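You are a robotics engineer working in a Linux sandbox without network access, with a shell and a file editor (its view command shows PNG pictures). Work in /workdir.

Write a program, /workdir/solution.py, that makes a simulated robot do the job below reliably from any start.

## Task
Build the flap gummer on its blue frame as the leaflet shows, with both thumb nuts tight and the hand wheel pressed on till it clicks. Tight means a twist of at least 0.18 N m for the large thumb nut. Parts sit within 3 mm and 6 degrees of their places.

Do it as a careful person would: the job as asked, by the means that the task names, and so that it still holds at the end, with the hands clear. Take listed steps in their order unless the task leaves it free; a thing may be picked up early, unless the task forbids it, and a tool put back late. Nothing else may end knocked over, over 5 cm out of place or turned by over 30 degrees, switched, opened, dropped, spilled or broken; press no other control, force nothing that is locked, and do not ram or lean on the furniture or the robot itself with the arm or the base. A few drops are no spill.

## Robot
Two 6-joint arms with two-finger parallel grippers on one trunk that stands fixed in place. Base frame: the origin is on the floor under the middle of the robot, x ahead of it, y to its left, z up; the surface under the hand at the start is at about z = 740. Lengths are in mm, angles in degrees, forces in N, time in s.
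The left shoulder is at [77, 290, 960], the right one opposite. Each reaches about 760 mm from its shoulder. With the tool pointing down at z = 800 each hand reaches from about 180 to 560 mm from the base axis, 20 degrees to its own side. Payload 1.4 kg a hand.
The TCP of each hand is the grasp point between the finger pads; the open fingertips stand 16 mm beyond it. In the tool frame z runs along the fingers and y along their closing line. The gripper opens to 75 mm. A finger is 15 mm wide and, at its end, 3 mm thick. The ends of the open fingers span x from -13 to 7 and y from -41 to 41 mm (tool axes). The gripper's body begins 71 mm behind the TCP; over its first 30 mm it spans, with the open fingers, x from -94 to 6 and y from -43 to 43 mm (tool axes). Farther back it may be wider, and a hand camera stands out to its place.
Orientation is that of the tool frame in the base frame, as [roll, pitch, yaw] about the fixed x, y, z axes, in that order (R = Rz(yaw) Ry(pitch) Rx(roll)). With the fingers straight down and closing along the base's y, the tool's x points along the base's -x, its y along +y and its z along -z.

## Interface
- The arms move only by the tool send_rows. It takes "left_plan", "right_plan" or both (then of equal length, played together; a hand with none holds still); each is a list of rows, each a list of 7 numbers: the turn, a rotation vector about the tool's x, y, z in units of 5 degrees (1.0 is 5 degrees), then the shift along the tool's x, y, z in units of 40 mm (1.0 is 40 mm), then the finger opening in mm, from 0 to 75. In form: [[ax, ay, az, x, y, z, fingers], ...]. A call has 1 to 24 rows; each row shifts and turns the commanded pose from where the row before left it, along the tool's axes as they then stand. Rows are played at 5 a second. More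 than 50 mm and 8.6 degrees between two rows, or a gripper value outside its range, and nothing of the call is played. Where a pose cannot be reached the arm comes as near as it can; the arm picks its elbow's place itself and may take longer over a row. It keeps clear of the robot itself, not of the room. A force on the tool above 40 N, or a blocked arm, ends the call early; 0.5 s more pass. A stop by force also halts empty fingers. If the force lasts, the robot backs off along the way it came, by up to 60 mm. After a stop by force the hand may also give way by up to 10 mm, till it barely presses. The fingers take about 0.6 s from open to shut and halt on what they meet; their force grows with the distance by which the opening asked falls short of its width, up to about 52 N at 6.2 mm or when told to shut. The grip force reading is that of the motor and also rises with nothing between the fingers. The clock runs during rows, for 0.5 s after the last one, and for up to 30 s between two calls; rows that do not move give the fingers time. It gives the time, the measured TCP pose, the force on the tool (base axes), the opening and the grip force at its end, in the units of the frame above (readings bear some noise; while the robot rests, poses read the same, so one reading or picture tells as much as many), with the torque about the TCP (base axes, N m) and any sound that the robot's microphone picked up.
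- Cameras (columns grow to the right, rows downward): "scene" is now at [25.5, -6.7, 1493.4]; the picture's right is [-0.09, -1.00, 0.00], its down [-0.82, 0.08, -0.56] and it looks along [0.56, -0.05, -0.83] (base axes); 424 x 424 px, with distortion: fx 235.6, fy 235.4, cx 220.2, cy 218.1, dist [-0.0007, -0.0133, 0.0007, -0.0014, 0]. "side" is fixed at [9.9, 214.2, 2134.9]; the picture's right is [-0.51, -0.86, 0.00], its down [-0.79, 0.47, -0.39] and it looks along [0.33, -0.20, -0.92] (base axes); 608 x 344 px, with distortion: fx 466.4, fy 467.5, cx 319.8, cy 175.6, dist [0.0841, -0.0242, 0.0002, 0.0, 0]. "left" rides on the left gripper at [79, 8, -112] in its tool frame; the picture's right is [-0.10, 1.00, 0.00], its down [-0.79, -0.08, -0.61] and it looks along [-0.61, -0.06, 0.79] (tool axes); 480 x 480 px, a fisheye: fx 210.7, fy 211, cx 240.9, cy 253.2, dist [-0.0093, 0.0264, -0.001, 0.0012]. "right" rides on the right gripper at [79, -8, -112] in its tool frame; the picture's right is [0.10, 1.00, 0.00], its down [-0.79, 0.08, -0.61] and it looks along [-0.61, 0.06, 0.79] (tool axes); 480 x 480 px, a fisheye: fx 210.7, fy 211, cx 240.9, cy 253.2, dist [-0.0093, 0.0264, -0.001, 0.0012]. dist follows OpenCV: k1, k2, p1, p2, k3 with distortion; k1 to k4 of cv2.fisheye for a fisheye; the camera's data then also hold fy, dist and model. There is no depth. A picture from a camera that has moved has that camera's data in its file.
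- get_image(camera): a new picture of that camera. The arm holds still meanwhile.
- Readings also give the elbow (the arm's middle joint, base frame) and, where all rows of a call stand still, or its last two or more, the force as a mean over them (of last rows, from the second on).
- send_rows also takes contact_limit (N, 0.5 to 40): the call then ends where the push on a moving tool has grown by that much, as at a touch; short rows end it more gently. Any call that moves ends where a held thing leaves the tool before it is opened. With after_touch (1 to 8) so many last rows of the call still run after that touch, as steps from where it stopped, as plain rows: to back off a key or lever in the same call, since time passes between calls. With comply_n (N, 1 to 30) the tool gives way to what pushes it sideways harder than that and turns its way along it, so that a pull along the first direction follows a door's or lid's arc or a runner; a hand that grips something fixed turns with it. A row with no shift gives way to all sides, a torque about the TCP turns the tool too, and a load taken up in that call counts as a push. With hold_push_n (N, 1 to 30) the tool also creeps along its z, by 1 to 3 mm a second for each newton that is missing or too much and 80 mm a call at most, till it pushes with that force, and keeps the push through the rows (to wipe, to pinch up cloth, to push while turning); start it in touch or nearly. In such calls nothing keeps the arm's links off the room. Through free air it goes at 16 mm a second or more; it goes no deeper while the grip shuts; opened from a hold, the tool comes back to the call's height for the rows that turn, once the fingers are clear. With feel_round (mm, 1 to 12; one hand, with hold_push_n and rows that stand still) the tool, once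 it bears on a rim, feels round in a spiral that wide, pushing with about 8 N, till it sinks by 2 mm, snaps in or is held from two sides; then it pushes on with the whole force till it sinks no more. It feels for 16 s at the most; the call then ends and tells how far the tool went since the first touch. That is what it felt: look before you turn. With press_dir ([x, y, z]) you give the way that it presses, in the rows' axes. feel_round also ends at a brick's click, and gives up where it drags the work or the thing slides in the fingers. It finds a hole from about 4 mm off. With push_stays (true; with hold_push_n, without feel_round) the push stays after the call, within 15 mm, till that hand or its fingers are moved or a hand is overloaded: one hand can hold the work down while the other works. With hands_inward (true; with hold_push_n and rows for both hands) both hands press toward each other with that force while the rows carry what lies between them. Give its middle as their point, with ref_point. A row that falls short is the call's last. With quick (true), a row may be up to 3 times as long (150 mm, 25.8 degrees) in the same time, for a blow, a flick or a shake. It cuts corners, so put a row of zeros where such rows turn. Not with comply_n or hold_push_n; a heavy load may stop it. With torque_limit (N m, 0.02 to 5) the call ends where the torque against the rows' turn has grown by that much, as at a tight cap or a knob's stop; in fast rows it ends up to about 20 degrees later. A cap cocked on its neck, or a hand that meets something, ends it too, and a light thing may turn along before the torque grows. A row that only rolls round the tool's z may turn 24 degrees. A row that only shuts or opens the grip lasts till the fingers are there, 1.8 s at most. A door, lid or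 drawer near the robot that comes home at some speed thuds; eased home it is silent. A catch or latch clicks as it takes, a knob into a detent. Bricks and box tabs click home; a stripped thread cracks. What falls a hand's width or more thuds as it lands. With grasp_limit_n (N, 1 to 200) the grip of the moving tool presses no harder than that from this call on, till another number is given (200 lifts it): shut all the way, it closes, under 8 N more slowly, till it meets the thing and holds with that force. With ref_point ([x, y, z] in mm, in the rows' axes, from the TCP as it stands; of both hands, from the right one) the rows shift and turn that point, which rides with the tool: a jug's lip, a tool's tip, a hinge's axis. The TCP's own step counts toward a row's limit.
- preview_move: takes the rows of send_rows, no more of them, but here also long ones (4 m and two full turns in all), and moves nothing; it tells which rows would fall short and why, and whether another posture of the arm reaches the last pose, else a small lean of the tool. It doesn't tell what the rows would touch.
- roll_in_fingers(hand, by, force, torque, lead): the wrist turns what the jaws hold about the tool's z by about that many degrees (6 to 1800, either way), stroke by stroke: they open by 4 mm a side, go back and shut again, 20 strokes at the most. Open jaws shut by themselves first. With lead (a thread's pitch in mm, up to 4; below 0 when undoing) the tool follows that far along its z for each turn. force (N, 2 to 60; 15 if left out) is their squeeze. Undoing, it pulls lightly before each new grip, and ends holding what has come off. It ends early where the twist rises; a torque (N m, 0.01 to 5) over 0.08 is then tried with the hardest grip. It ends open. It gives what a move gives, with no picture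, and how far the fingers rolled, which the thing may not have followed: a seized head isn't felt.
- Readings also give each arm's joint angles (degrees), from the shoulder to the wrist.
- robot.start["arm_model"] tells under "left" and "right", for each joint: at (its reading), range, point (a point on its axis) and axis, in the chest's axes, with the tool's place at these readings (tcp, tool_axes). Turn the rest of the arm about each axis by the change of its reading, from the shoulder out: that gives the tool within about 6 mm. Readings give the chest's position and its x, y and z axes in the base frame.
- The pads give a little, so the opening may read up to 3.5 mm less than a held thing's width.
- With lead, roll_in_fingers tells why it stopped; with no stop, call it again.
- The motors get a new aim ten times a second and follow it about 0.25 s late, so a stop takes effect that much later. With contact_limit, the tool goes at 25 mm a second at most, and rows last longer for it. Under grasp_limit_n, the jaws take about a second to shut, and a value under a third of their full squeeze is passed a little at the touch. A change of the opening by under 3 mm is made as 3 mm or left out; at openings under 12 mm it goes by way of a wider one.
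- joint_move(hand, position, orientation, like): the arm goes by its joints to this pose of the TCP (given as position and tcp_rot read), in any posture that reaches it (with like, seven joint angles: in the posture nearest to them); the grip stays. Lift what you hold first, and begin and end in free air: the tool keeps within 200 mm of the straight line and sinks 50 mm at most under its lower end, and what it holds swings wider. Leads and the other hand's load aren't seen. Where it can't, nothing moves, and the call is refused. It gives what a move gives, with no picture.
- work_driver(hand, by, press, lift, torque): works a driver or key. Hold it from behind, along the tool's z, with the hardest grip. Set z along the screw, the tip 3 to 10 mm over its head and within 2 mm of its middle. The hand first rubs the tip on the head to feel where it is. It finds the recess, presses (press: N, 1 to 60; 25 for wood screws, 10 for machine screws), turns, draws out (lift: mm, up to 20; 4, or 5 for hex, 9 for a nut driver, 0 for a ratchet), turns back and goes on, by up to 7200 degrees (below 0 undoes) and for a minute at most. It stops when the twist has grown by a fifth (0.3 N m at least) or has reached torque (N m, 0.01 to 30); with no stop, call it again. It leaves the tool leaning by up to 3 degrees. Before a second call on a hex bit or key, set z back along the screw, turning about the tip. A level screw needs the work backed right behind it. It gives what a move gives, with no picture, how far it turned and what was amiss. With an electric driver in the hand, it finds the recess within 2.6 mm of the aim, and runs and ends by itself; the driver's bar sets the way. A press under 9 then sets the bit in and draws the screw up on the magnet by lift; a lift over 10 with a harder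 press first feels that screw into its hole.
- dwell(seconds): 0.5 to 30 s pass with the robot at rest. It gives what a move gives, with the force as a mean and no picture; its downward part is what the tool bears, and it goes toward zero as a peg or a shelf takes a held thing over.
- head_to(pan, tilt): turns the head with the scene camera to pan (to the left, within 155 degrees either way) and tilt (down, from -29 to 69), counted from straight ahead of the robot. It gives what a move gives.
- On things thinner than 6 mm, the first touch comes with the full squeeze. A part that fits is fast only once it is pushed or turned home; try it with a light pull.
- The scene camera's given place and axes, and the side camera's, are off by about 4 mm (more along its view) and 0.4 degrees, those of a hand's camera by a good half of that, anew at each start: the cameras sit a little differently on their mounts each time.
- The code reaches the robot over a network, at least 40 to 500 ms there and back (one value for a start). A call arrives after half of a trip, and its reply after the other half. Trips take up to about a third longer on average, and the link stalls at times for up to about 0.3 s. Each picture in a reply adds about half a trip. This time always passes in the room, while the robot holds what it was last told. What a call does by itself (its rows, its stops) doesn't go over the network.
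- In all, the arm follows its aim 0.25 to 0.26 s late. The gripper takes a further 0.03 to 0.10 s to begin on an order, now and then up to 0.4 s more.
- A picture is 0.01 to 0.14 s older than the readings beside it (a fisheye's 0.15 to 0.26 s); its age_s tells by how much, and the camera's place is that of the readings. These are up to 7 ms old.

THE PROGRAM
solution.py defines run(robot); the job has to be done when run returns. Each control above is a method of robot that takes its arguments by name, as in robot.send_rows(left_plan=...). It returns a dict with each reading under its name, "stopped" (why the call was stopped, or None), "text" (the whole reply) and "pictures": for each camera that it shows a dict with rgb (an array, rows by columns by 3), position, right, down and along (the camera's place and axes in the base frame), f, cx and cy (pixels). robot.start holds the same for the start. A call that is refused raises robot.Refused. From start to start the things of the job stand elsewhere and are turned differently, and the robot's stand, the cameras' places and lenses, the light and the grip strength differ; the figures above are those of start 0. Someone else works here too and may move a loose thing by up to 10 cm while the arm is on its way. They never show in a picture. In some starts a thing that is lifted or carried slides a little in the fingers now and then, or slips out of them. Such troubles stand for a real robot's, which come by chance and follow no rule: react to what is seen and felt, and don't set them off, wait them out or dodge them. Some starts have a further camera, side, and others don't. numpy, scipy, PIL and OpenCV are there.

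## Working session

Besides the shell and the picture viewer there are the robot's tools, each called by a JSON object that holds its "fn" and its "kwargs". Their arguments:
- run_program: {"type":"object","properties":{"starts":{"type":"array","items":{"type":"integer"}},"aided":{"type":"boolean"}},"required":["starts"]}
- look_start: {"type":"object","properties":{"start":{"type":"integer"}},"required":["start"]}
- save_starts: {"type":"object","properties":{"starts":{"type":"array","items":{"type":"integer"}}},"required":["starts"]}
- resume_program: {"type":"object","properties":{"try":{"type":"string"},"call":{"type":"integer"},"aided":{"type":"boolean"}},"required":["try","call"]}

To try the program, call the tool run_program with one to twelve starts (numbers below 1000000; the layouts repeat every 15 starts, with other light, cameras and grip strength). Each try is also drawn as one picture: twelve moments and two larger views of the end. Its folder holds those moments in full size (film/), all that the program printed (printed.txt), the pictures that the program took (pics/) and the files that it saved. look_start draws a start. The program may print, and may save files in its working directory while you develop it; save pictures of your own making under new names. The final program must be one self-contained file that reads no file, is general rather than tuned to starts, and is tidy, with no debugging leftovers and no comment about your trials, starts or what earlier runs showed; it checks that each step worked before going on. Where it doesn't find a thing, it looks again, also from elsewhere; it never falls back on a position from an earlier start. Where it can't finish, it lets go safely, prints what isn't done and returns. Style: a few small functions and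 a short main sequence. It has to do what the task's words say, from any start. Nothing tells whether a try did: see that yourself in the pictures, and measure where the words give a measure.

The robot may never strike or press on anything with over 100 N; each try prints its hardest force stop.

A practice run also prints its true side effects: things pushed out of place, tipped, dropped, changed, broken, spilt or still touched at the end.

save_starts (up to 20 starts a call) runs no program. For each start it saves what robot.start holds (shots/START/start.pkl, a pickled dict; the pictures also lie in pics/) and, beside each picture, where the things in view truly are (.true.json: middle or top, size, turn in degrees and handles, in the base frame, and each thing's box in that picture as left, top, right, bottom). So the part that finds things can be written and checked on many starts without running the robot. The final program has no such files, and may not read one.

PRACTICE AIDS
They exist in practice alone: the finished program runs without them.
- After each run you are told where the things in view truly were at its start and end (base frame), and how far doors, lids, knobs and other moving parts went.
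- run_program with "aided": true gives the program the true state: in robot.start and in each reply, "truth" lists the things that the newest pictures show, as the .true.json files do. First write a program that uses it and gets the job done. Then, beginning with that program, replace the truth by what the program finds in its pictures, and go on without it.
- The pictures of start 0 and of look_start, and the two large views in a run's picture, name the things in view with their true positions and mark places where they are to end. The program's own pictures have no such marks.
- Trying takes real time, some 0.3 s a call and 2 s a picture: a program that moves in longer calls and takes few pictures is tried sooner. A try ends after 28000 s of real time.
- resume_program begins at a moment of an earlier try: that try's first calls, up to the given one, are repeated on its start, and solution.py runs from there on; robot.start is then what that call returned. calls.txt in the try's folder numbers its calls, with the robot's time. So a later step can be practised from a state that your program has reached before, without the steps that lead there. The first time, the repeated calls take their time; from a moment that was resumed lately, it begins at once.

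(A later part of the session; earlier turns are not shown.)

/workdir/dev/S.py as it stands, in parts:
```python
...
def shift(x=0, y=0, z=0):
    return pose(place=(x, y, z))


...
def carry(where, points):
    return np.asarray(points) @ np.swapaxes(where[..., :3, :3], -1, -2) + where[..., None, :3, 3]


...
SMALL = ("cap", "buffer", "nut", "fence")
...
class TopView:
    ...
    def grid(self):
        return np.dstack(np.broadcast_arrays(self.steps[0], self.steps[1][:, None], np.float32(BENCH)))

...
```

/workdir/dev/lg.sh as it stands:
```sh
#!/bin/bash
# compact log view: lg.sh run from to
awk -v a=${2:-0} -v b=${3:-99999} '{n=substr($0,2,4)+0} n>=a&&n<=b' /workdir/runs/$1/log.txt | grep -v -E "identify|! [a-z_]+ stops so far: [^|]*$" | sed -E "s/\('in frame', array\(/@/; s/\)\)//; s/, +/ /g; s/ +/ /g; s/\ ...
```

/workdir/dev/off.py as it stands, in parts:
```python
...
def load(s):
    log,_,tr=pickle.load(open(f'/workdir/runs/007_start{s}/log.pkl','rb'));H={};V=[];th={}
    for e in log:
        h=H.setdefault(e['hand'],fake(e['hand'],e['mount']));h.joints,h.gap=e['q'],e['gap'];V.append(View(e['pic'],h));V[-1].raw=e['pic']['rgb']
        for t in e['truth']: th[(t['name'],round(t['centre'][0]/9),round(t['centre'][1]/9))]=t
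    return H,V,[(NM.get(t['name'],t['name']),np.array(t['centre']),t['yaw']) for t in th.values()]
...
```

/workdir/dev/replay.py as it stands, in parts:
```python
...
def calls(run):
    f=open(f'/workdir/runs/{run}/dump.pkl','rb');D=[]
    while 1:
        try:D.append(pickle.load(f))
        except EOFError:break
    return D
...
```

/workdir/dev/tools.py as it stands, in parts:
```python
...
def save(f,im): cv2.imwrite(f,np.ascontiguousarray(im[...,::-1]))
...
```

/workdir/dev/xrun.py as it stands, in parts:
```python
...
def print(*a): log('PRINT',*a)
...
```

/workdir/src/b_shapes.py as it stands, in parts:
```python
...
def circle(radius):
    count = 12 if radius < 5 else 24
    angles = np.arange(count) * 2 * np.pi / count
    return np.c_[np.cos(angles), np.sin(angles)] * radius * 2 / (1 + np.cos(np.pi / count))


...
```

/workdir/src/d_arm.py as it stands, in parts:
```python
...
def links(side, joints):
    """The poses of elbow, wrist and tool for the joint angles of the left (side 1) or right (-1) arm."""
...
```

View /tmp/o.png

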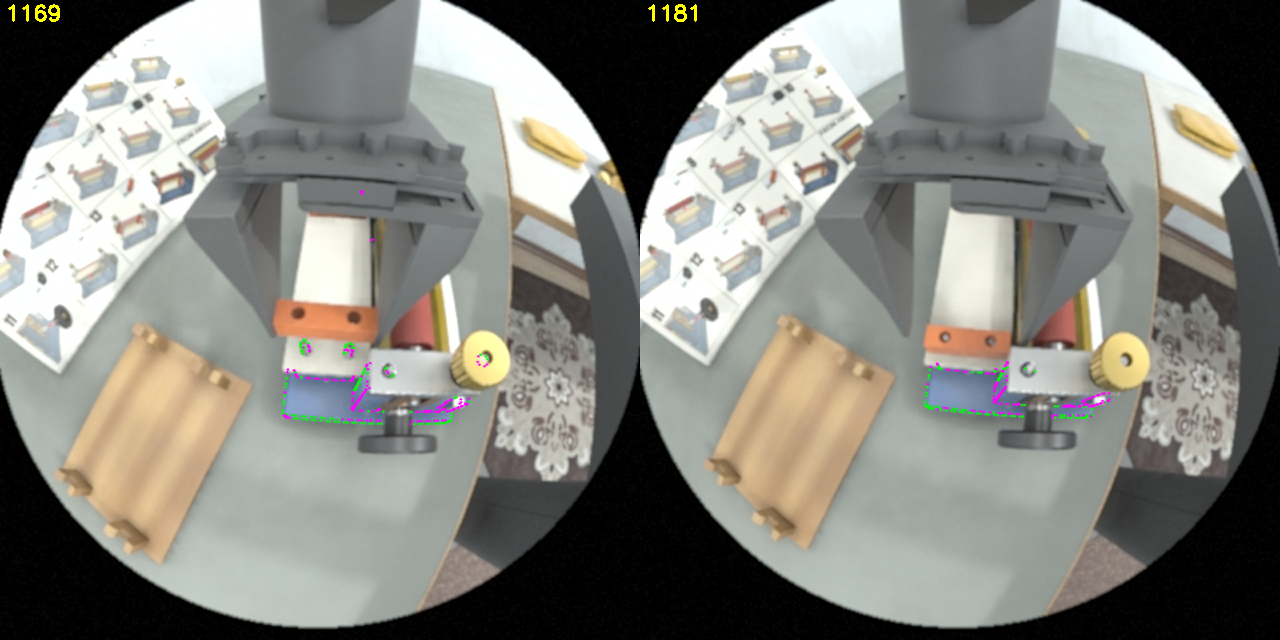

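```bash
cd /workdir; N=999 W=150 dev/lg.sh 024_start53 562 840 | grep -v -E "fit frame 0.[4-9]|lower off|settle" | cut -c1-150 | awk '{k=$1" "$2" "$3; if(k==p && $2=="fit"){next}; p=k; print}' | head -110
```

```text
562 fit cap 0.57 moved [0.4 -0.1 -0.3 0.1 0.1 -0.1] @[0.4 -0.1 -0.3 90.1 15.5 108.4] TRUE [90.1 16.5] foot 110 tilt 0
562 see_mounted [0.4 -0.1 -0.3 0.1 -0.1 -0.1] 
562 mount 
562 CHECKPOINT 10
562 plan buffer 15.1 r w18 t20 c0 [312 -231]>[413 103] q[38 58 -42 -22 19 -105] 
562 plan buffer 15.0 r w18 t20 c0 [394 -505]>[413 103] q[38 58 -42 -22 19 -105] 
566 fit buffer 0.82 moved [0 1 0 1.8 -1.8 0.4] z 0.4 
568 fit buffer 0.74 moved [-0.1 -0.1 0 0.2 0.3 0.5] z 0.9 
570 dip 13.3 went 4.4 F [-1.7 1.0 4.6]
570 along sight -1.3
572 grip 0/11 -> 14.7 17.8 z 19.2 F [0.8 0.1 0.5]
573 pick True 
577 fit buffer 0.58 moved [0 -0.3 0 -0.2 0 -0] @[-1.1 0.7 0.3 -91.7 31.8 171.4] TRUE [-92.3 34] foot 172 tilt 2
580 fit buffer 0.53 moved [-0.1 0.1 0 0.1 0 0] @[0 0.2 0 -90.2 36.3 144.6] TRUE [-91.6 31.9] foot 143 tilt 1
584 fit buffer 0.59 moved [0.1 0 0 0 -0.1 0] @[0.9 0.2 -0.8 -90.6 36.5 146.1] TRUE [-93.1 35.1] foot 145 tilt 1
587 dip 20.4 went 6.6 F [-0.1 -1.2 1.8]
587 along sight -0.8
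589 fit buffer 0.59 moved [-0.1 -0.4 0 0 0 -0] @[0.4 0.4 0.3 -93 35.7 149.7] TRUE [-95 36.4] foot 151 tilt 1
594 fit buffer 0.58 moved [0 0 0 0 0 0] @[0.7 -0.3 1.6 -90 37.2 148.9] TRUE [-91.2 34.9] foot 149 tilt 1
596 dip 22.7 went 6.7 F [-3.5 -2.7 -0.3]
596 along sight -3.0
598 fit buffer 0.63 moved [-0.1 -0.2 0 0.1 0.1 0] @[0.5 0.5 -0.1 -92.5 38 149] TRUE [-94 36.3] foot 154 tilt 2
601 fit buffer 0.61 moved [-0.1 0.2 0 0 0.1 0] @[1.3 0.2 -0.4 -89.7 37 149.8] TRUE [-92 36] foot 152 tilt 1
607 dip 23.8 went 13.4 F [-2.4 -1.2 1.1]
607 along sight 2.7
609 fit buffer 0.64 moved [0 -0.2 0 0.1 -0.1 0] @[-0.2 -0.5 -0.2 -89 32.7 148] TRUE [-91.4 32.9] foot 148 tilt 0
611 fit buffer 0.56 moved [0 0 0 0 0 -0] @[0.2 -0.4 0.6 -89.2 37 146.7] TRUE [-91.2 34.9] foot 147 tilt 1
618 dip 17.8 went 6.1 F [-4.3 -4.0 0.0]
618 along sight 1.3
620 fit buffer 0.61 moved [0 -0.3 0 0.1 -0.1 -0] @[-0.7 -0.4 0.2 -89.9 31 145.7] TRUE [-91.8 29.9] foot 145 tilt 1
624 fit buffer 0.65 moved [0 -0.1 0 -0.1 0 -0] @[1.1 0.1 0.3 -92.1 35.4 144.7] TRUE [-94 36.3] foot 144 tilt 1
628 dip 18.8 went 6.0 F [0.8 0.2 2.9]
628 along sight 0.2
630 fit buffer 0.61 moved [0 -0.3 0 0.1 0 -0] @[-0.3 -0.7 0.3 -89.5 32.4 143.8] TRUE [-90.7 30.8] foot 144 tilt 0
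633 fit buffer 0.61 moved [0 -0.1 0 0 0 -0] @[0.4 0.2 -0.5 -92.7 34.9 145.5] TRUE [-94.1 35.3] foot 145 tilt 1
635 dip 20.7 went 7.0 F [-6.1 -5.2 -0.4]
635 along sight -0.7
637 fit buffer 0.65 moved [-0.1 -0.3 0 0 0 -0] @[0.5 -0.1 0.1 -91 36.7 148.9] TRUE [-93.1 35.1] foot 149 tilt 1
639 dip 23.1 went 24.9 F [3.3 4.1 0.5]
639 enter 
640 sink True 
641 grip 0/11 -> 16.3 15.9 z 142.4 F [0.2 -0.7 -1.6]
642 grip 24/200 -> 24.4 0.0 z 142.5 F [1.5 0.4 0.3]
644 fit buffer 0.60 moved [0 0 0 1.1 0.5 0.1] @[0 0 0 -89.1 36.2 117.3] TRUE [-91.2 34.9] foot 119 tilt 0
644 see_mounted [0 0 0 -0.3 -0.1 11.6] 
648 grip 0/11 -> 5.3 12.2 z 153.4 F [-2.3 -1.1 0.6]
648 mount TROUBLE the fingers did not get the buffer
648 PRINT Trying again since the fingers did not get the buffer.
649 grip 0/11 -> 5.3 11.9 z 153.6 F [3.7 4.2 0.9]
650 grip 25/200 -> 25.3 0.2 z 153.3 F [-2.6 -2.1 -1.1]
661 search 20 missing ['buffer'] offsets [0.2 -0.2 0 1.6 0.7 -1.8] [-0.3 0.1 -0.6 0.9 1.9 -0.2] 
661 recover 
661 plan buffer 16.0 r w18 t30 c0 [312 -231]>[412 102] q[62 61 -43 -21 -31 98] 
668 fit buffer 0.83 moved [0 0.1 0 0.5 -3.4 -0.4] z -0.4 
669 ! send_rows the right forearm leant on something up to 18 N
670 fit buffer 0.86 moved [0.1 0.4 0 -0.2 0.3 -0.4] z -0.8 
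671 ! send_rows the right forearm leant on something up to 24 N
672 ! send_rows the right forearm leant on something up to 20 N
674 ! send_rows the right forearm leant on something up to 30 N | stopped in row 14 (right hand): the arm was blocked (forearm on something outside); 
675 ! joint_move the right forearm leant on something up to 12 N
675 pick TROUBLE the right arm was stopped: stopped in row 14 (right hand): the arm was blocked (forearm on something outside); the commanded pose is 
675 PRINT Trying again since the right arm was stopped: stopped in row 14 (right hand): the arm was blocked (forearm on something outside); the comman
676 ! send_rows the right forearm leant on something up to 8 N
676 grip 54/200 -> 54.1 0.2 z 35.9 F [0.1 -0.2 0.1]
677 ! send_rows the right forearm leant on something up to 6 N
677 grip 74/200 -> 74.1 0.1 z 36.1 F [0.6 0.8 1.1]
684 search 20 missing ['buffer'] offsets [0.2 -0.2 0 1.6 0.7 -1.8] [-0.3 0.1 -0.6 0.9 1.9 -0.2] 
684 recover 
684 plan buffer 16.2 r w18 t30 c0 [311 -232]>[412 102] q[62 61 -43 -21 -31 98] 
687 fit buffer 0.86 moved [0.2 0.3 0 -1.3 1.9 1.7] z 1.7 
689 fit buffer 0.83 moved [0.2 -0.4 0 1.3 0.5 0.9] z 2.6 
692 dip 11.0 went 1.7 F [0.3 0.0 6.5]
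692 along sight -0.8
694 grip 0/11 -> 16.3 11.3 z 21.4 F [-0.8 -0.5 1.3]
695 pick True 
699 fit buffer 0.61 moved [-0.3 0 0 -0.1 0.6 -0] @[0.8 1.6 0.3 -92.5 34.8 178.8] TRUE [-98.8 30.9] foot 176 tilt 10
702 fit buffer 0.61 moved [0.1 0.3 0 -0.2 -0.1 0] @[0 -0.4 0 -90.2 34.9 142.8] TRUE [-91.3 33.9] foot 140 tilt 8
705 dip 16.9 went 11.8 F [0.2 0.0 -0.1]
705 enter 
707 sink False 
708 grip 0/7 -> 17.5 6.8 z 150.7 F [-1.8 -4.1 -1.2]
709 grip 39/200 -> 39.6 0.1 z 150.8 F [-1.1 0.2 -1.1]
711 fit buffer 0.72 moved [0 0 0 0.7 0.3 1.7] @[0 0 0 -90.1 34.6 118.9] TRUE [-91.2 34.9] foot 119 tilt 0
711 see_mounted [0 0 0 -0.8 -0.1 1.7] 
711 mount 
711 CHECKPOINT 11
834 survey 21 missing [] offsets [0.2 0 0.2 0.8 1.2 -1.6] [-0.3 0.3 -0.8 1 1.9 -0.2] cpu17
834 plan buffer inf 
837 fit buffer 0.38 moved [0.2 -7.1 0 -13.7 -0.8 -13.2] z 8.2 
837 draw_nearer TROUBLE the buffer is not where it was
837 PRINT Trying again since the buffer is not where it was.
838 grip 75/200 -> 74.5 0.0 z 117.5 F [-2.2 -1.3 0.5]
839 grip 75/200 -> 74.5 0.0 z 117.6 F [-3.1 -1.3 -1.8]
```

```bash
cd /workdir; grep -h "leant\|blocked" runs/02[34]*/log.txt | cut -c1-140 | head -20; grep -c "leant" runs/02[34]*/log.txt | grep -v ":0"; N=20 dev/lg.sh 024_start53 644 644 | grep buffer; cat > /tmp/t3.py <<'EOF'
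from show import *
D=calls('024_start53')
for d in D:
    if d[0]=='call' and 661<=d[1]<=676:
        r=d[4]
        if 'right_position' in r: print(d[1],d[2],r['right_position'],r['right_tcp_rot'],r['right_joint angles'],r['right_elbow'])
EOF
./py /tmp/t3.py; ls runs/024_start53/film | head -20
```

```text
[ 274  582.8]    ! send_rows stopped in row 7 (right hand): the arm was blocked; the commanded pose is now the measured one
[ 275  583.8] drag TROUBLE the right arm was stopped: stopped in row 7 (right hand): the arm was blocked; the commanded pose is now the meas
[ 669 1333.2]    ! send_rows the right forearm leant on something, up to 18 N
[ 671 1336.2]    ! send_rows the right forearm leant on something, up to 24 N
[ 672 1337.7]    ! send_rows the right forearm leant on something, up to 20 N
[ 674 1342.6]    ! send_rows the right forearm leant on something, up to 30 N | stopped in row 14 (right hand): the arm was blocked (forearm
[ 675 1343.6]    ! joint_move the right forearm leant on something, up to 12 N
[ 675 1343.6] pick TROUBLE the right arm was stopped: stopped in row 14 (right hand): the arm was blocked (forearm on something outside); th
[ 675 1343.6] PRINT Trying again, since the right arm was stopped: stopped in row 14 (right hand): the arm was blocked (forearm on something
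[ 676 1344.9]    ! send_rows the right forearm leant on something, up to 8 N
[ 677 1346.5]    ! send_rows the right forearm leant on something, up to 6 N
[ 146  296.0]    ! send_rows the left forearm leant on something, up to 18 N
[ 147  298.5]    ! send_rows the left forearm leant on something, up to 17 N
[ 148  300.5]    ! send_rows the left forearm leant on something, up to 15 N
[ 149  302.6]    ! send_rows the left forearm leant on something, up to 15 N
[ 150  304.0]    ! send_rows the left forearm leant on something, up to 16 N
[ 151  305.3]    ! send_rows the left forearm leant on something, up to 17 N
[ 181  365.3]    ! send_rows the left forearm leant on something, up to 8 N
[ 182  367.8]    ! send_rows the left forearm leant on something, up to 5 N
runs/024_start53/log.txt:7
runs/024_start69/log.txt:8
644 fit buffer 0.60 moved [0 0 0 1.1 0.5 0.1] @[0 0 0 -89.1 36.2 117.3] TRUE [-91.2 34.9] foot 119 tilt 0
644 fit buffer 0.72 moved [0 0.1 0 0.5 -0.1 2.1] @[0 0.1 0 -89.5 35.4 125.3] TRUE [-91.2 34.9] foot 119 tilt 0
644 fit buffer 0.75 moved [0 0 0 -0.1 -0.4 -0.4] @[0 0 0 -90 35 128.8] TRUE [-91.2 34.9] foot 119 tilt 0
644 fit buffer 0.75 moved [0 -0.1 0 -1.1 -1 -3.4] @[0 -0.1 0 -90.8 34.2 133.8] TRUE [-91.2 34.9] foot 119 tilt 0
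644 fit buffer 0.57 moved [0 0 0 -3.2 0.8 -0.7] @[0 0 0 -93.3 35.4 146.5] TRUE [-91.2 34.9] foot 119 tilt 0
662 send_rows [147.8, -452.5, 1062.6] [-179.9, 20.6, 120.5] [-60.1, -26.1, 0.0, 105.0, 80.5, 89.9, -0.5] [12.1, -217.0, 1196.9]
663 send_rows [147.8, -452.5, 1062.6] [-179.9, 20.6, 120.5] [-60.1, -26.1, 0.0, 105.0, 80.5, 89.9, -0.5] [12.1, -217.0, 1196.9]
664 joint_move [147.8, -452.5, 1062.6] [-179.9, 20.6, 120.5] [-60.1, -26.1, 0.0, 105.0, 80.5, 89.9, -0.5] [12.1, -217.0, 1196.9]
665 send_rows [317.0, -227.3, 1044.6] [-158.8, -18.1, -110.7] [37.5, 5.9, 0.0, 91.2, 86.5, 117.4, -34.3] [97.0, -270.9, 1222.9]
666 send_rows [315.3, -229.0, 829.7] [-178.5, -30.9, -102.7] [34.6, 34.8, 0.0, 108.0, 60.0, 111.5, -38.7] [199.9, -202.9, 1177.1]
667 joint_move [315.5, -229.4, 829.8] [-178.5, -30.8, -102.8] [34.5, 34.7, 0.0, 108.0, 60.0, 111.5, -38.7] [199.9, -202.9, 1177.1]
669 send_rows [324.4, -227.0, 789.8] [-176.1, -28.9, -103.8] [34.2, 39.6, 0.0, 109.6, 50.4, 112.0, -39.2] [215.8, -193.9, 1162.9]
671 send_rows [329.1, -223.3, 784.2] [-174.9, -27.6, -104.5] [34.2, 40.1, 0.0, 109.6, 48.3, 111.8, -39.1] [217.0, -192.9, 1162.1]
672 send_rows [334.4, -221.5, 782.9] [-173.5, -26.3, -105.4] [33.8, 39.8, 0.0, 109.6, 46.9, 111.9, -39.1] [216.9, -195.0, 1163.1]
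673 send_rows [333.3, -222.6, 783.3] [-173.8, -26.6, -105.3] [33.8, 39.8, 0.0, 109.6, 47.2, 111.9, -39.1] [216.9, -195.0, 1163.1]
674 send_rows [340.2, -215.0, 776.8] [-173.1, -25.8, -105.1] [34.3, 41.5, 0.0, 107.9, 46.3, 111.9, -39.1] [220.9, -190.0, 1158.0]
675 joint_move [340.3, -214.7, 777.1] [-173.1, -25.8, -105.1] [34.4, 41.4, 0.0, 107.9, 46.3, 111.9, -39.1] [220.9, -190.0, 1158.0]
676 send_rows [340.3, -214.9, 777.0] [-173.1, -25.8, -105.1] [34.3, 41.4, 0.0, 107.9, 46.3, 111.9, -39.1] [220.9, -190.0, 1158.0]
00_0s.png
01_75s.png
02_204s.png
03_322s.png
04_612s.png
05_939s.png
06_1283s.png
07_1754s.png
08_2397s.png
09_2801s.png
10_3274s.png
11_3808s.png
```

```bash
cd /workdir; cat > /tmp/t3.py <<'EOF'
from show import *
np.set_printoptions(precision=0,suppress=True,linewidth=200)
for run,ns,name in (('024_start53',(667,669,671,674,677,689,692),'right'),('024_start69',(143,144,145,146,148,151,152,180,181,182),'left')):
  D=calls(run);side=1 if name=='left' else -1
  for d in D:
    if d[0]=='call' and d[1] in ns:
        r=d[4]
        if name+'_position' in r:
            q=np.delete(r[name + "_joint angles"], 2) * [-side, 1, 1, 1, side, side] - [0, 0, 90, 90, 90 * side, 0]
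            e,w,t=links(side,q);print(d[1],'q',q,'elbow',e[:3,3],'wrist',w[:3,3],'tool',t[:3,3],'z',t[:3,2]*100,'x',t[:3,0]*100)
  W=[d for d in D if d[0]=='world'][0];print([(k,p[:2,3]) for k,p,_ in W[2] if k in('frame','rack','rest')])
EOF
./py /tmp/t3.py; N=30 W=140 dev/lg.sh 024_start69 130 152 | grep -v "fit frame"; python3 - <<'EOF'
from PIL import Image
a=Image.open('/workdir/runs/024_start53/film/06_1283s.png');b=Image.open('/workdir/runs/024_start69/film/03_322s.png') if __import__('os').path.exists('/workdir/runs/024_start69/film/03_322s.png') else None
print(a.size)
EOF
ls runs/024_start69/film
```

```text
667 q [ 34.  35.  18. -30. -22.  39.] elbow [ 200. -204. 1177.] wrist [ 362.  -92. 1019.] tool [ 315. -229.  830.] z [ -9. -51. -86.] x [-19. -84.  51.]
669 q [ 34.  40.  20. -40. -22.  39.] elbow [ 216. -194. 1163.] wrist [362. -95. 984.] tool [ 325. -227.  790.] z [ -5. -48. -87.] x [-21. -85.  48.]
671 q [ 34.  40.  20. -42. -22.  39.] elbow [ 217. -193. 1162.] wrist [362. -95. 981.] tool [ 329. -223.  784.] z [ -3. -47. -88.] x [-22. -86.  46.]
674 q [ 34.  42.  18. -44. -22.  39.] elbow [ 221. -190. 1158.] wrist [367. -91. 977.] tool [ 340. -215.  777.] z [  0. -45. -89.] x [-23. -87.  44.]
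677 q [ 34.  41.  18. -44. -22.  39.] elbow [ 221. -190. 1158.] wrist [366. -90. 978.] tool [ 340. -214.  777.] z [  0. -45. -89.] x [-23. -87.  44.]
692 q [  1.  49.  13. -36.  14. -29.] elbow [ 278. -296. 1134.] wrist [ 448. -293.  948.] tool [ 313. -236.  757.] z [-42.  23. -88.] x [-75.  45.  48.]
[('frame', array([455., -10.])), ('rest', array([ 426., -353.])), ('rack', array([501., 303.]))]
143 q [ -3.  41.  14. -30.  33. -51.] elbow [ 253.  290. 1159.] wrist [441. 280. 992.] tool [341. 406. 828.] z [-32.  57. -76.] x [-35.  67.  65.]
144 q [  0.  41.  14. -31.  35. -54.] elbow [ 255.  301. 1158.] wrist [445. 302. 992.] tool [344. 426. 828.] z [-33.  57. -75.] x [-36.  66.  66.]
145 q [  3.  42.  13. -33.  36. -57.] elbow [ 255.  310. 1158.] wrist [446. 320. 993.] tool [348. 443. 828.] z [-33.  57. -75.] x [-36.  66.  66.]
146 q [  6.  42.  12. -34.  37. -62.] elbow [ 255.  319. 1157.] wrist [447. 338. 995.] tool [353. 461. 830.] z [-33.  58. -75.] x [-34.  67.  66.]
148 q [  9.  43.  10. -36.  39. -66.] elbow [ 257.  330. 1153.] wrist [451. 359. 994.] tool [364. 484. 829.] z [-31.  59. -74.] x [-33.  67.  67.]
151 q [  8.  43.  10. -36.  39. -66.] elbow [ 258.  328. 1153.] wrist [451. 356. 994.] tool [363. 480. 828.] z [-32.  59. -74.] x [-31.  67.  67.]
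152 q [  8.  34.   6. -23.  39. -66.] elbow [ 228.  324. 1178.] wrist [ 451.  355. 1065.] tool [363. 480. 899.] z [-31.  59. -75.] x [-32.  67.  67.]
180 q [ 32.  40.  14. -40. -35.  66.] elbow [ 220.  401. 1163.] wrist [ 383.  505. 1001.] tool [400. 363. 823.] z [ 15. -59. -79.] x [ 16. -78.  61.]
181 q [ 34.  38.  18. -42. -35.  64.] elbow [ 210.  401. 1169.] wrist [ 366.  505. 1000.] tool [382. 362. 823.] z [ 15. -59. -79.] x [ 16. -78.  61.]
182 q [ 36.  36.  23. -42. -35.  61.] elbow [ 201.  403. 1174.] wrist [345. 509. 996.] tool [359. 361. 823.] z [ 15. -61. -78.] x [ 16. -76.  63.]
[('frame', array([418., 392.])), ('rest', array([790., 305.])), ('rack', array([267., 673.]))]
130 lower off [0.1 0.2 0.1 1.3 -0.2 -2.6] 
132 grip 0/200 -> 20.4 54.4 z 44.2 F [-0.2 1.0 2.8]
133 grip 42/200 -> 42.4 0.0 z 44.2 F [0.6 -0.3 0.8]
134 set_down 
134 PULL left pin [-66 -51.1 77] by [21.1 77.2] z [-18.3 31.7 -43.7] y [49.4 28.5 0] q [-3.5 41.1 14.8 -31.9 33 -51.3]
142 lower off [-0.1 0.1 -0.1 -0.2 -0.9 -0.6] 
142 settle 0 calls left [-0.1 0.1 0 0.5 0.9 -0.4]
143 grip 0/200 -> 5.7 54.2 z 89.7 F [0.9 0.3 0.0]
143 take_pin 
144 push lead [2.5 -0.4 -1.1 -4.3 11 -2.8] short [-0.2 -0.1 0.2 -0.5 0 -0.5] off [0.4 0.2 -0.3 1.2 -1.1 0.5] gap 5.7 F [-5.4 -12.0 -1.2] [-0
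145 push lead [2.5 -0.5 -1 -4.5 10.6 -2.8] short [0.3 0.1 -0.3 -0.4 0.2 -0.6] off [0.3 0.1 -0.1 -0.2 -3 -0.7] gap 5.8 F [-4.1 -13.6 0.8] [-0
146 ! send_rows the left forearm leant on something up to 18 N
146 push lead [2.8 -0.4 -1.1 -4.7 10.3 -3] short [0.6 0.4 -0.7 -0.3 -0.2 0] off [-0.1 0.4 0.9 -0.2 -3.6 -2.3] gap 5.8 F [-9.4 -8.2 -3.2] [-0
147 ! send_rows the left forearm leant on something up to 17 N
147 push lead [3.2 -0.3 -1.4 -4.8 10 -2.8] short [0.6 0 -0.5 1.1 -1.5 1.4] off [-1.4 1.1 1.5 -0.8 3.2 -1.6] gap 5.8 F [-3.5 -12.1 -1.7] [-0.
148 ! send_rows the left forearm leant on something up to 15 N
148 push lead [3.4 -0.3 -1.6 -4.4 9.4 -2.3] short [0.6 0 -0.4 1 -1.4 1.3] off [-1.4 1.1 1.5 -0.7 3.1 -1.7] gap 5.8 F [-1.0 -13.6 -2.7] [-0.1
149 ! send_rows the left forearm leant on something up to 15 N
149 push lead [3.7 -0.3 -1.8 -4 8.9 -1.8] short [0.5 0 -0.5 0.9 -1.3 1.3] off [-1.3 1 1.4 -0.4 2.9 -1.5] gap 5.8 F [-1.7 -13.7 -1.8] [-0.08 
149 drag 
150 ! send_rows the left forearm leant on something up to 16 N
150 grip 0/200 -> 5.8 53.8 z 89.6 F [1.7 1.7 -4.7]
151 ! send_rows the left forearm leant on something up to 17 N
151 grip 26/200 -> 25.9 0.1 z 90.3 F [-0.6 0.4 0.1]
(640, 400)
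00_0s.png
01_71s.png
02_214s.png
03_335s.png
04_639s.png
05_980s.png
06_1344s.png
07_1836s.png
08_2506s.png
09_2932s.png
10_3437s.png
11_3808s.png
```

```bash
cd /workdir; python3 - <<'EOF'
from PIL import Image
a=Image.open('runs/024_start53/film/06_1283s.png');b=Image.open('runs/024_start69/film/03_335s.png');c=Image.open('runs/024_start69/film/00_0s.png');d=Image.open('runs/024_start53/film/04_612s.png')
o=Image.new('RGB',(1280,800))
for i,im in enumerate((a,b,c,d)): o.paste(im,(640*(i%2),400*(i//2)))
o.save('/tmp/o.png')
EOF
```

```text
(no output)
```

View /tmp/o.png

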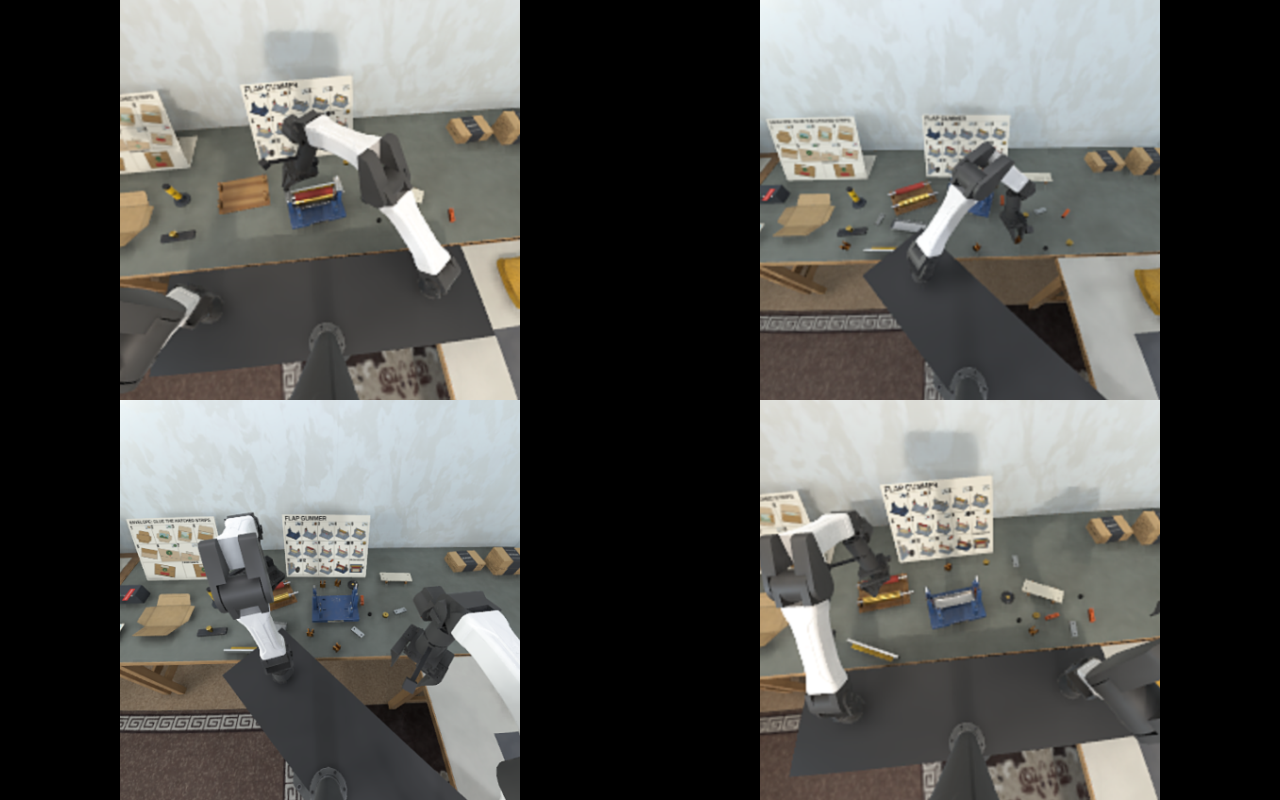

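```bash
cd /workdir; ls shots | head -20; cat > /tmp/t4.py <<'EOF'
from show import *
import pickle
ims=[]
for s in (0,9,3):
  try: st=pickle.load(open(f'/workdir/shots/{s}/start.pkl','rb'))
  except Exception as e: print(e);continue
  for cam,name in (('scene','right'),('scene','left'),('side','right')):
    if cam not in st['pictures']: continue
    p=st['pictures'][cam];side=1 if name=='left' else -1
    q=np.delete(st[name + "_joint angles"], 2) * [-side, 1, 1, 1, side, side] - [0, 0, 90, 90, 90 * side, 0]
    e,w,t=links(side,q);R=np.array([p['right'],p['down'],p['along']])
    def pr(P):
        c=(np.atleast_2d(P)-p['position'])@R.T;return c[:,:2]/c[:,2:]*p['f']+[p['cx'],p['cy']]
    m=pr((w@shift(z=-74))[:3,3])[0];K=5;h=45
    im=cv2.resize(cv2.getRectSubPix(np.ascontiguousarray(p['rgb']),(2*h,2*h),tuple(map(float,m))),None,fx=K,fy=K,interpolation=cv2.INTER_CUBIC);im=(255*(im/255.)**.6).astype(np.uint8)
    for x,c in ((-95,(255,0,0)),(0,(255,255,0)),(100,(0,255,0))):
        for u in pr(carry(w,[(x,y,z) for y in(-30,30) for z in(-105,-45)])): cv2.circle(im,tuple(((u-m+h)*K).astype(int)),3,c,-1)
    ims.append(im)
save('/tmp/o.png',grid(ims[:6],3))
EOF
./py /tmp/t4.py
```

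```text
0
1
10
11
12
13
14
17
19
2
29
3
4
5
6
7
8
9
```

View /tmp/o.png

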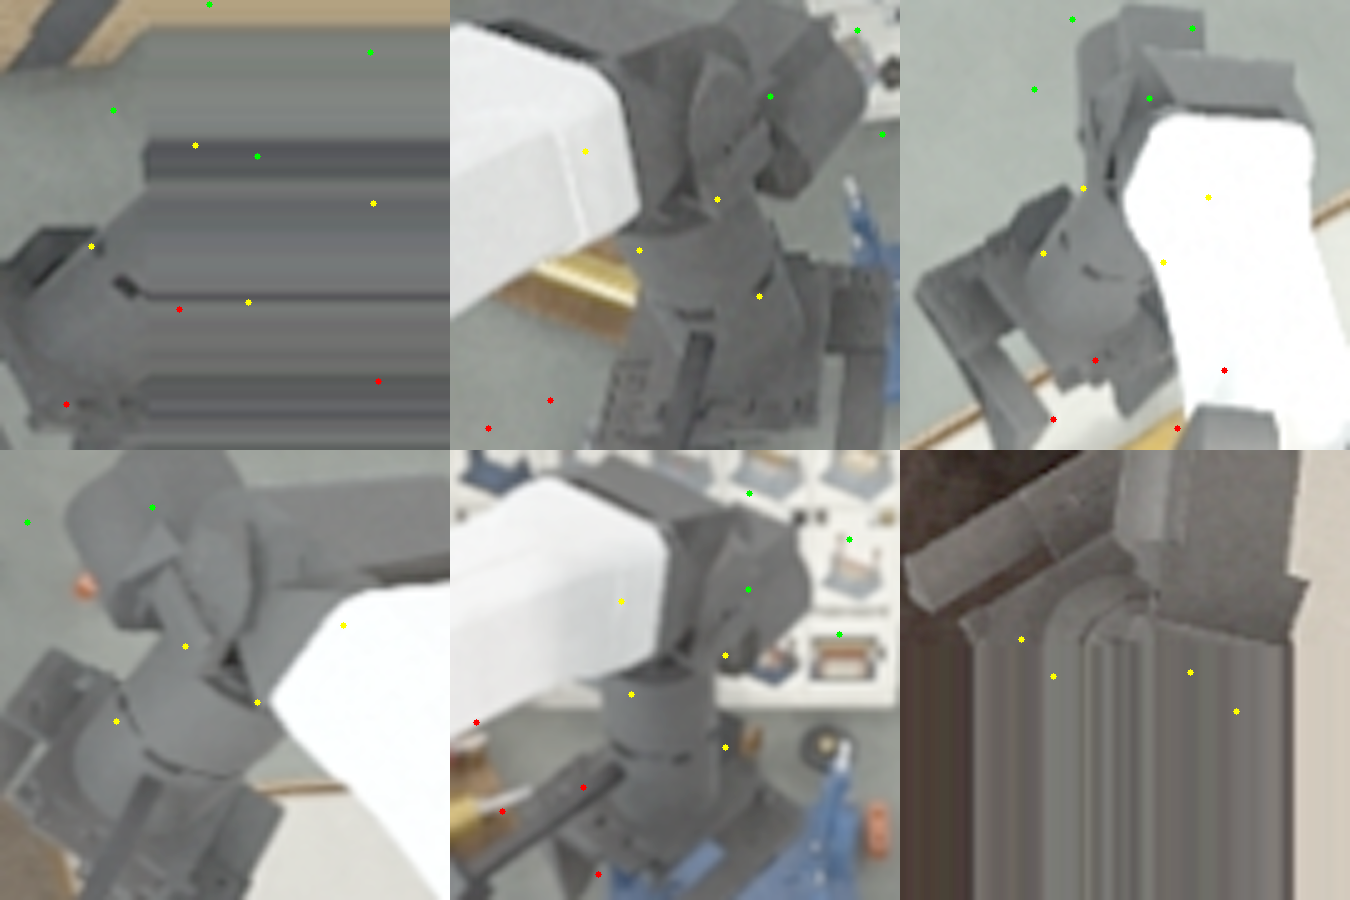

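```bash
cd /workdir
cat > dev/cl.sh <<'EOF'
#!/bin/bash
# compact log without routine frame fits: cl.sh run from to
N=9999 W=${W:-140} dev/lg.sh $1 $2 $3 | grep -v -E "fit frame 0.[4-9]|lower off|settle|recover|push lead" | awk '{k=$1" "$2" "$3; if(k==p && $2=="fit"){if($4>b){b=$4;l=$0};next}; if(l)print l; l="";p=k; if($2=="fit"){b=$4;l=$0}else print}END{if(l)print l}' | sed -E 's/the commanded pose is.*//; s/\(the readings are.*//; s/ \(?(right|left) hand\)?//' | grep -v -E "^[0-9]+ [a-z_]+ TROUBLE" | head -${N:-100}
EOF
chmod +x dev/cl.sh; N=62 dev/cl.sh 024_start29 925 1030
```

```text
926 dip 20.9 went 8.1 F [-1.3 -0.1 3.2]
926 along sight 0.2
928 fit nut 0.75 moved [0.2 -0.3 0 0.1 0 0] @[-0.1 0.4 -0.2 -91 35.6 146.3] 
932 fit nut 0.72 moved [0 0.1 0 0 0 -0] @[0.1 -1 -0.2 -90.2 36.2 145.7] 
935 dip 21.6 went 11.4 F [-3.6 -2.6 -0.6]
935 enter 
936 twist -0.03 arc 130 short [0 0.1 -0.2 0 0 -0.3] T [0.02 -0.07 -0.03] gap 24.6 55.9
937 grip 0/200 -> 24.6 56.0 z 158.3 F [3.8 4.8 3.1]
938 grip 46/200 -> 45.6 0.1 z 156.6 F [4.1 4.5 2.2]
947 fit nut 0.73 moved [0.1 -0.1 0 -0.4 -0.4 0.5] @[-0.1 0.1 0 -89.5 35.7 134] 
947 see_mounted [0.1 -0.1 0 0.4 -0.4 7] 
950 ! send_rows stopped in row 4: the held thing left the tool; 
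952 grip 0/20 -> 0.0 43.1 z 169.7 F [-4.9 -3.6 -0.5]
954 twist 0.01 arc 190 short [0.9 -1.1 1.1 3.3 1.1 1.4] T [-0.09 0.18 0.01] gap 0.0 43.0
955 grip 45/200 -> 44.7 0.1 z 147.0 F [-2.0 -3.0 -3.2]
959 fit nut 0.67 moved [0.2 0 0 -0.9 -1.4 0.8] @[-0.2 0.1 0 -88.7 36.5 134.7] 
959 see_mounted [0.2 0 0 1.3 -1.1 7.7] 
963 grip 0/20 -> 25.2 14.5 z 138.8 F [-24.9 -21.4 2.8]
965 ! send_rows stopped in row 7: the force on the tool passed its limit at 40 N 
966 PRINT Trying again since the right arm was stopped: stopped in row 7: the force on the tool passed its limit at 40 N (the r
967 grip 0/20 -> 24.3 17.9 z 141.5 F [-9.2 -7.7 -4.2]
968 grip 44/200 -> 44.4 0.1 z 141.5 F [-0.5 -0.2 0.3]
970 ! send_rows stopped in row 3: the force on the tool passed its limit at 40 N 
971 plan nut 22.2 r w25 t30 c0 [492 -674]>[384 128] q[55 54 -9 -79 -4 -6] || l w25 t10 c0 [384 128]>[434 24] q[-35 47 -31 -25 7 42] 
975 fit nut 0.74 moved [-0.4 0 0 0.6 -0.6 2.6] z 2.6 
977 fit nut 0.70 moved [0.1 -1.5 0 -0.8 -0.7 -0.2] z 2.4 
980 dip 11.6 went 2.6 F [-2.2 0.4 2.0]
980 along sight -1.3
981 grip 0/200 -> 24.9 56.3 z 20.5 F [-0.2 0.2 -0.1]
982 pick True 
986 fit nut 0.61 moved [0 -0.3 0 -0.7 0 0] @[0.7 0 -5.4 -195.6 -5.3 23.6] 
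989 grip 0/200 -> 24.9 55.9 z 23.8 F [-1.2 -1.7 -1.5]
990 grip 46/200 -> 45.9 0.0 z 23.9 F [-0.7 -1.4 -0.4]
991 set_down 
991 plan nut 12.4 l w25 t10 c0 [388 133]>[434 24] q[-35 47 -31 -25 7 42] 
998 fit nut 0.79 moved [-0.4 1.2 0 -1.8 2.1 -0.1] z -0.1 
1000 fit nut 0.78 moved [-0.1 0.3 0 -1 -0.8 0.7] z 0.7 
1003 dip 13.0 went 3.7 F [-2.9 0.5 3.2]
1003 along sight -0.5
1004 grip 0/200 -> 24.9 56.2 z 19.3 F [-1.5 0.4 0.0]
1005 pick True 
1008 fit nut 0.69 moved [0 -0.2 0 -1.2 -0.1 -0] @[0.5 -0.4 0.2 -89.8 35.8 172.5] 
1011 fit nut 0.61 moved [-0.1 -0.1 0 -0.6 -0.2 0] @[0.3 0 0.1 -90.1 35.6 147.5] 
1016 dip 21.5 went 1.3 F [-1.2 -0.2 4.6]
1018 fit nut 0.50 moved [0.1 -0.1 0 0.1 0.3 -0] @[0.3 0.1 0.1 -89.8 36.7 146.8] 
1025 fit nut 0.52 moved [0 -0.2 0 -4.9 0 -0] @[-0.6 0.4 -0.1 -91.4 34.3 148] 
1029 dip 22.0 went 1.7 F [-0.3 1.1 6.5]
```

```bash
cd /workdir; cat > dev/raw.py <<'EOF'
# raw.py RUN hand from to : joint readings per call
from show import *
np.set_printoptions(precision=1,suppress=True,linewidth=200)
run,name,a,b=sys.argv[1],sys.argv[2],int(sys.argv[3]),int(sys.argv[4]);side=1 if name=='left' else -1
for d in calls(run):
    if d[0]=='call' and a<=d[1]<=b and name+'_position' in d[4] and d[2]!='get_image':
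        r=d[4];q=np.delete(r[name + "_joint angles"], 2) * [-side, 1, 1, 1, side, side] - [0, 0, 90, 90, 90 * side, 0];rows=d[3].get(name+'_plan')
        print(d[1],d[2][:4],len(rows) if rows else '','q',q,'p',np.array(r[name+'_position']),'w',r[name+'_width'],'F',r[name+'_force'],(r['stopped'] or '')[:14])
EOF
./py dev/raw.py 024_start29 right 936 971; N=40 dev/lg.sh 024_start29 939 965 | grep -v "fit"; grep -n "left the tool" runs/024_start29/log.txt | grep "!" | cut -c1-200 | head -12
```

```text
936 send 24 q [ 43.7  57.6 -53.3  -8.5 -17.4 -90.4] p [434.   47.  897.7] w 24.6 F [-7.4, -7.8, -1.7] 
937 send 3 q [ 43.7  57.9 -54.2  -8.3 -17.5 -90.3] p [435.7  48.  899.2] w 24.6 F [3.8, 4.8, 3.1] 
938 send 3 q [ 43.8  57.9 -53.8  -8.3 -17.5 -90.3] p [434.5  47.4 897.7] w 45.6 F [4.1, 4.5, 2.2] 
939 send 8 q [ 43.7  56.1 -57.   -8.4 -17.5 -90.2] p [443.8  55.6 928.5] w 45.6 F [3.2, 2.5, 0.5] 
940 send 24 q [ 43.1  54.5 -60.2 -10.7   5.3  49.3] p [447.4  38.  957. ] w 45.6 F [-3.9, -2.5, -2.4] 
941 send 13 q [ 42.9  58.9 -60.9 -11.   12.6  95.1] p [465.8  68.5 926.1] w 45.6 F [-0.1, 1.4, -0.4] 
942 join  q [ 42.9  59.  -61.  -11.   12.6  95.1] p [465.8  68.6 926.2] w 45.6 F [0.8, 1.9, -1.2] 
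944 send 8 q [ 42.9  59.1 -59.7 -11.4  12.7  95.2] p [464.1  67.5 918.8] w 45.6 F [-2.1, -1.4, 0.5] 
945 send 9 q [ 42.9  58.8 -59.1 -10.9  13.2  95.3] p [459.8  65.8 917.3] w 45.6 F [-2.3, -0.6, 3.7] 
946 send 11 q [ 42.9  58.6 -58.6 -11.1  13.4  95.9] p [459.8  66.3 917. ] w 45.6 F [-6.5, -6.1, 0.9] 
948 send 4 q [ 42.6  56.6 -54.3 -12.4  14.1  96. ] p [455.3  60.7 913.8] w 45.3 F [1.7, 2.6, 7.8] 
949 send 4 q [ 42.7  54.  -49.2 -15.9  13.5  94.7] p [454.4  59.1 913.5] w 45.3 F [-4.1, -2.2, 3.5] 
950 send 4 q [ 42.7  53.2 -48.  -13.5  13.5  94. ] p [444.4  49.1 912.6] w 0.0 F [0.7, 1.0, 2.0] stopped in row
951 join  q [ 42.8  53.1 -47.9 -13.5  13.6  94. ] p [443.6  50.  913.2] w 0.0 F [-1.3, 0.2, 1.0] 
952 send 4 q [ 42.7  53.  -47.6 -13.7  13.5  94. ] p [444.3  49.1 912.7] w 0.0 F [-4.9, -3.6, -0.5] 
953 send 24 q [ 40.7  55.9 -52.2 -15.7 -11.3 -61.5] p [449.   41.7 908.5] w 0.0 F [-3.9, -4.5, 11.4] 
954 send 9 q [ 40.4  61.7 -57.5 -10.3 -12.1 -95.1] p [459.5  50.7 883. ] w 0.0 F [7.0, 3.9, 5.3] 
955 send 4 q [ 40.1  60.9 -56.7 -16.  -12.6 -96. ] p [479.7  61.2 890.3] w 44.7 F [-2.0, -3.0, -3.2] 
956 send 24 q [ 42.4  57.9 -49.7 -15.4  12.4  61.8] p [434.3  38.5 879.1] w 45.0 F [-5.4, -4.4, 0.9] 
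957 send 9 q [ 42.1  61.  -56.3 -10.1  13.   92.5] p [453.2  48.3 883.1] w 45.6 F [-2.7, 0.1, 1.3] 
958 join  q [ 42.1  61.  -56.3 -10.1  13.   92.5] p [453.3  48.3 883.2] w 45.6 F [-3.7, -2.4, 2.1] 
960 send 4 q [ 42.3  61.1 -56.5  -9.9  12.9  93.2] p [452.8  49.2 883.1] w 45.3 F [2.8, 2.7, 3.1] 
961 send 4 q [ 42.4  60.7 -55.6 -10.4  12.8  94. ] p [451.9  49.9 882.7] w 46.2 F [-11.7, -10.6, -0.7] 
962 send 4 q [ 42.3  60.4 -54.7 -10.1  12.5  91.2] p [449.   44.  880.5] w 33.3 F [-16.9, -14.5, 0.4] 
963 send 4 q [ 42.3  59.9 -53.7 -10.2  12.4  89.5] p [445.6  41.3 879.9] w 25.2 F [-24.9, -21.4, 2.8] 
964 send 24 q [ 41.7  57.1 -48.3 -17.9  -8.3 -52.1] p [430.   43.4 880.3] w 24.3 F [-6.4, -3.5, 4.3] 
965 send 10 q [ 41.7  60.5 -55.4  -9.4 -10.3 -83.9] p [433.6  51.2 883.1] w 24.3 F [-0.8, -1.4, 4.4] stopped in row
966 join  q [ 41.8  60.3 -54.9  -9.5 -10.3 -83.8] p [432.8  51.1 882.8] w 24.3 F [-3.9, -2.3, 0.4] 
967 send 3 q [ 41.8  60.1 -54.5  -9.4 -10.3 -83.7] p [431.5  49.6 882.4] w 24.3 F [-9.2, -7.7, -4.2] 
968 send 3 q [ 41.7  60.  -54.3 -10.  -10.2 -83.7] p [433.3  50.8 882.7] w 44.4 F [-0.5, -0.2, 0.3] 
969 send 10 q [ 41.6  61.1 -59.1  -9.8 -10.3 -80.5] p [443.2  58.2 895.4] w 45.6 F [-3.6, -4.4, -3.7] 
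970 send 24 q [ 41.5  62.5 -59.8 -11.5 -10.9 -75.2] p [448.9  57.3 886. ] w 45.9 F [-13.0, -12.3, -2.7] stopped in row
971 join  q [ 41.4  62.7 -60.2 -11.6 -10.9 -75.3] p [450.7  57.6 886.2] w 48.3 F [-3.5, -2.9, -1.8] 
946 lower off [7.9 -0.1 -2.6 -8.9 -26.4 -25.3] 
947 see_mounted [0.1 -0.1 0 0.4 -0.4 7] 
949 settle 2 calls left [-5.6 5.4 0.4 -11.3 -16.6 -25]
950 ! send_rows stopped in row 4 (right hand): the held thing left the tool; the commanded pose is now the measured one
952 grip 0/20 -> 0.0 43.1 z 169.7 F [-4.9 -3.6 -0.5]
954 push lead [0 1.4 0.8 0.4 0.2 -0.1] short [0.9 -1.1 1.1 3.3 1.1 1.4] off [-3.1 -0.8 3 -8.6 18.6 6.1] gap 0.0 F [7.0 3.9 5.3] [-0.09 0.18 0.01]
954 twist 0.01 arc 190 short [0.9 -1.1 1.1 3.3 1.1 1.4] T [-0.09 0.18 0.01] gap 0.0 43.0
955 grip 45/200 -> 44.7 0.1 z 147.0 F [-2.0 -3.0 -3.2]
959 see_mounted [0.2 0 0 1.3 -1.1 7.7] 
961 settle 2 calls left [-1.3 1.4 1.9 -9.1 -5.8 4.7]
963 grip 0/20 -> 25.2 14.5 z 138.8 F [-24.9 -21.4 2.8]
965 ! send_rows stopped in row 7 (right hand): the force on the tool passed its limit at 40 N (the readings are from after the stop); the commanded pose is now the measur
21:[ 106  215.7]    ! send_rows stopped in row 6 (right hand): the held thing left the tool; the commanded pose is now the measured one
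153:[ 244  500.5]    ! send_rows stopped in row 6 (right hand): the held thing left the tool; the commanded pose is now the measured one
873:[ 950 1758.1]    ! send_rows stopped in row 4 (right hand): the held thing left the tool; the commanded pose is now the measured one
1822:[1827 3300.3]    ! send_rows stopped in row 23 (right hand): the held thing left the tool; the commanded pose is now the measured one
1891:[1885 3449.2]    ! send_rows stopped in row 10 (right hand): the held thing left the tool; the commanded pose is now the measured one
1910:[1899 3481.7]    ! send_rows stopped in row 10 (right hand): the held thing left the tool; the commanded pose is now the measured one
1938:[1924 3542.7]    ! send_rows stopped in row 11 (right hand): the held thing left the tool; the commanded pose is now the measured one
```

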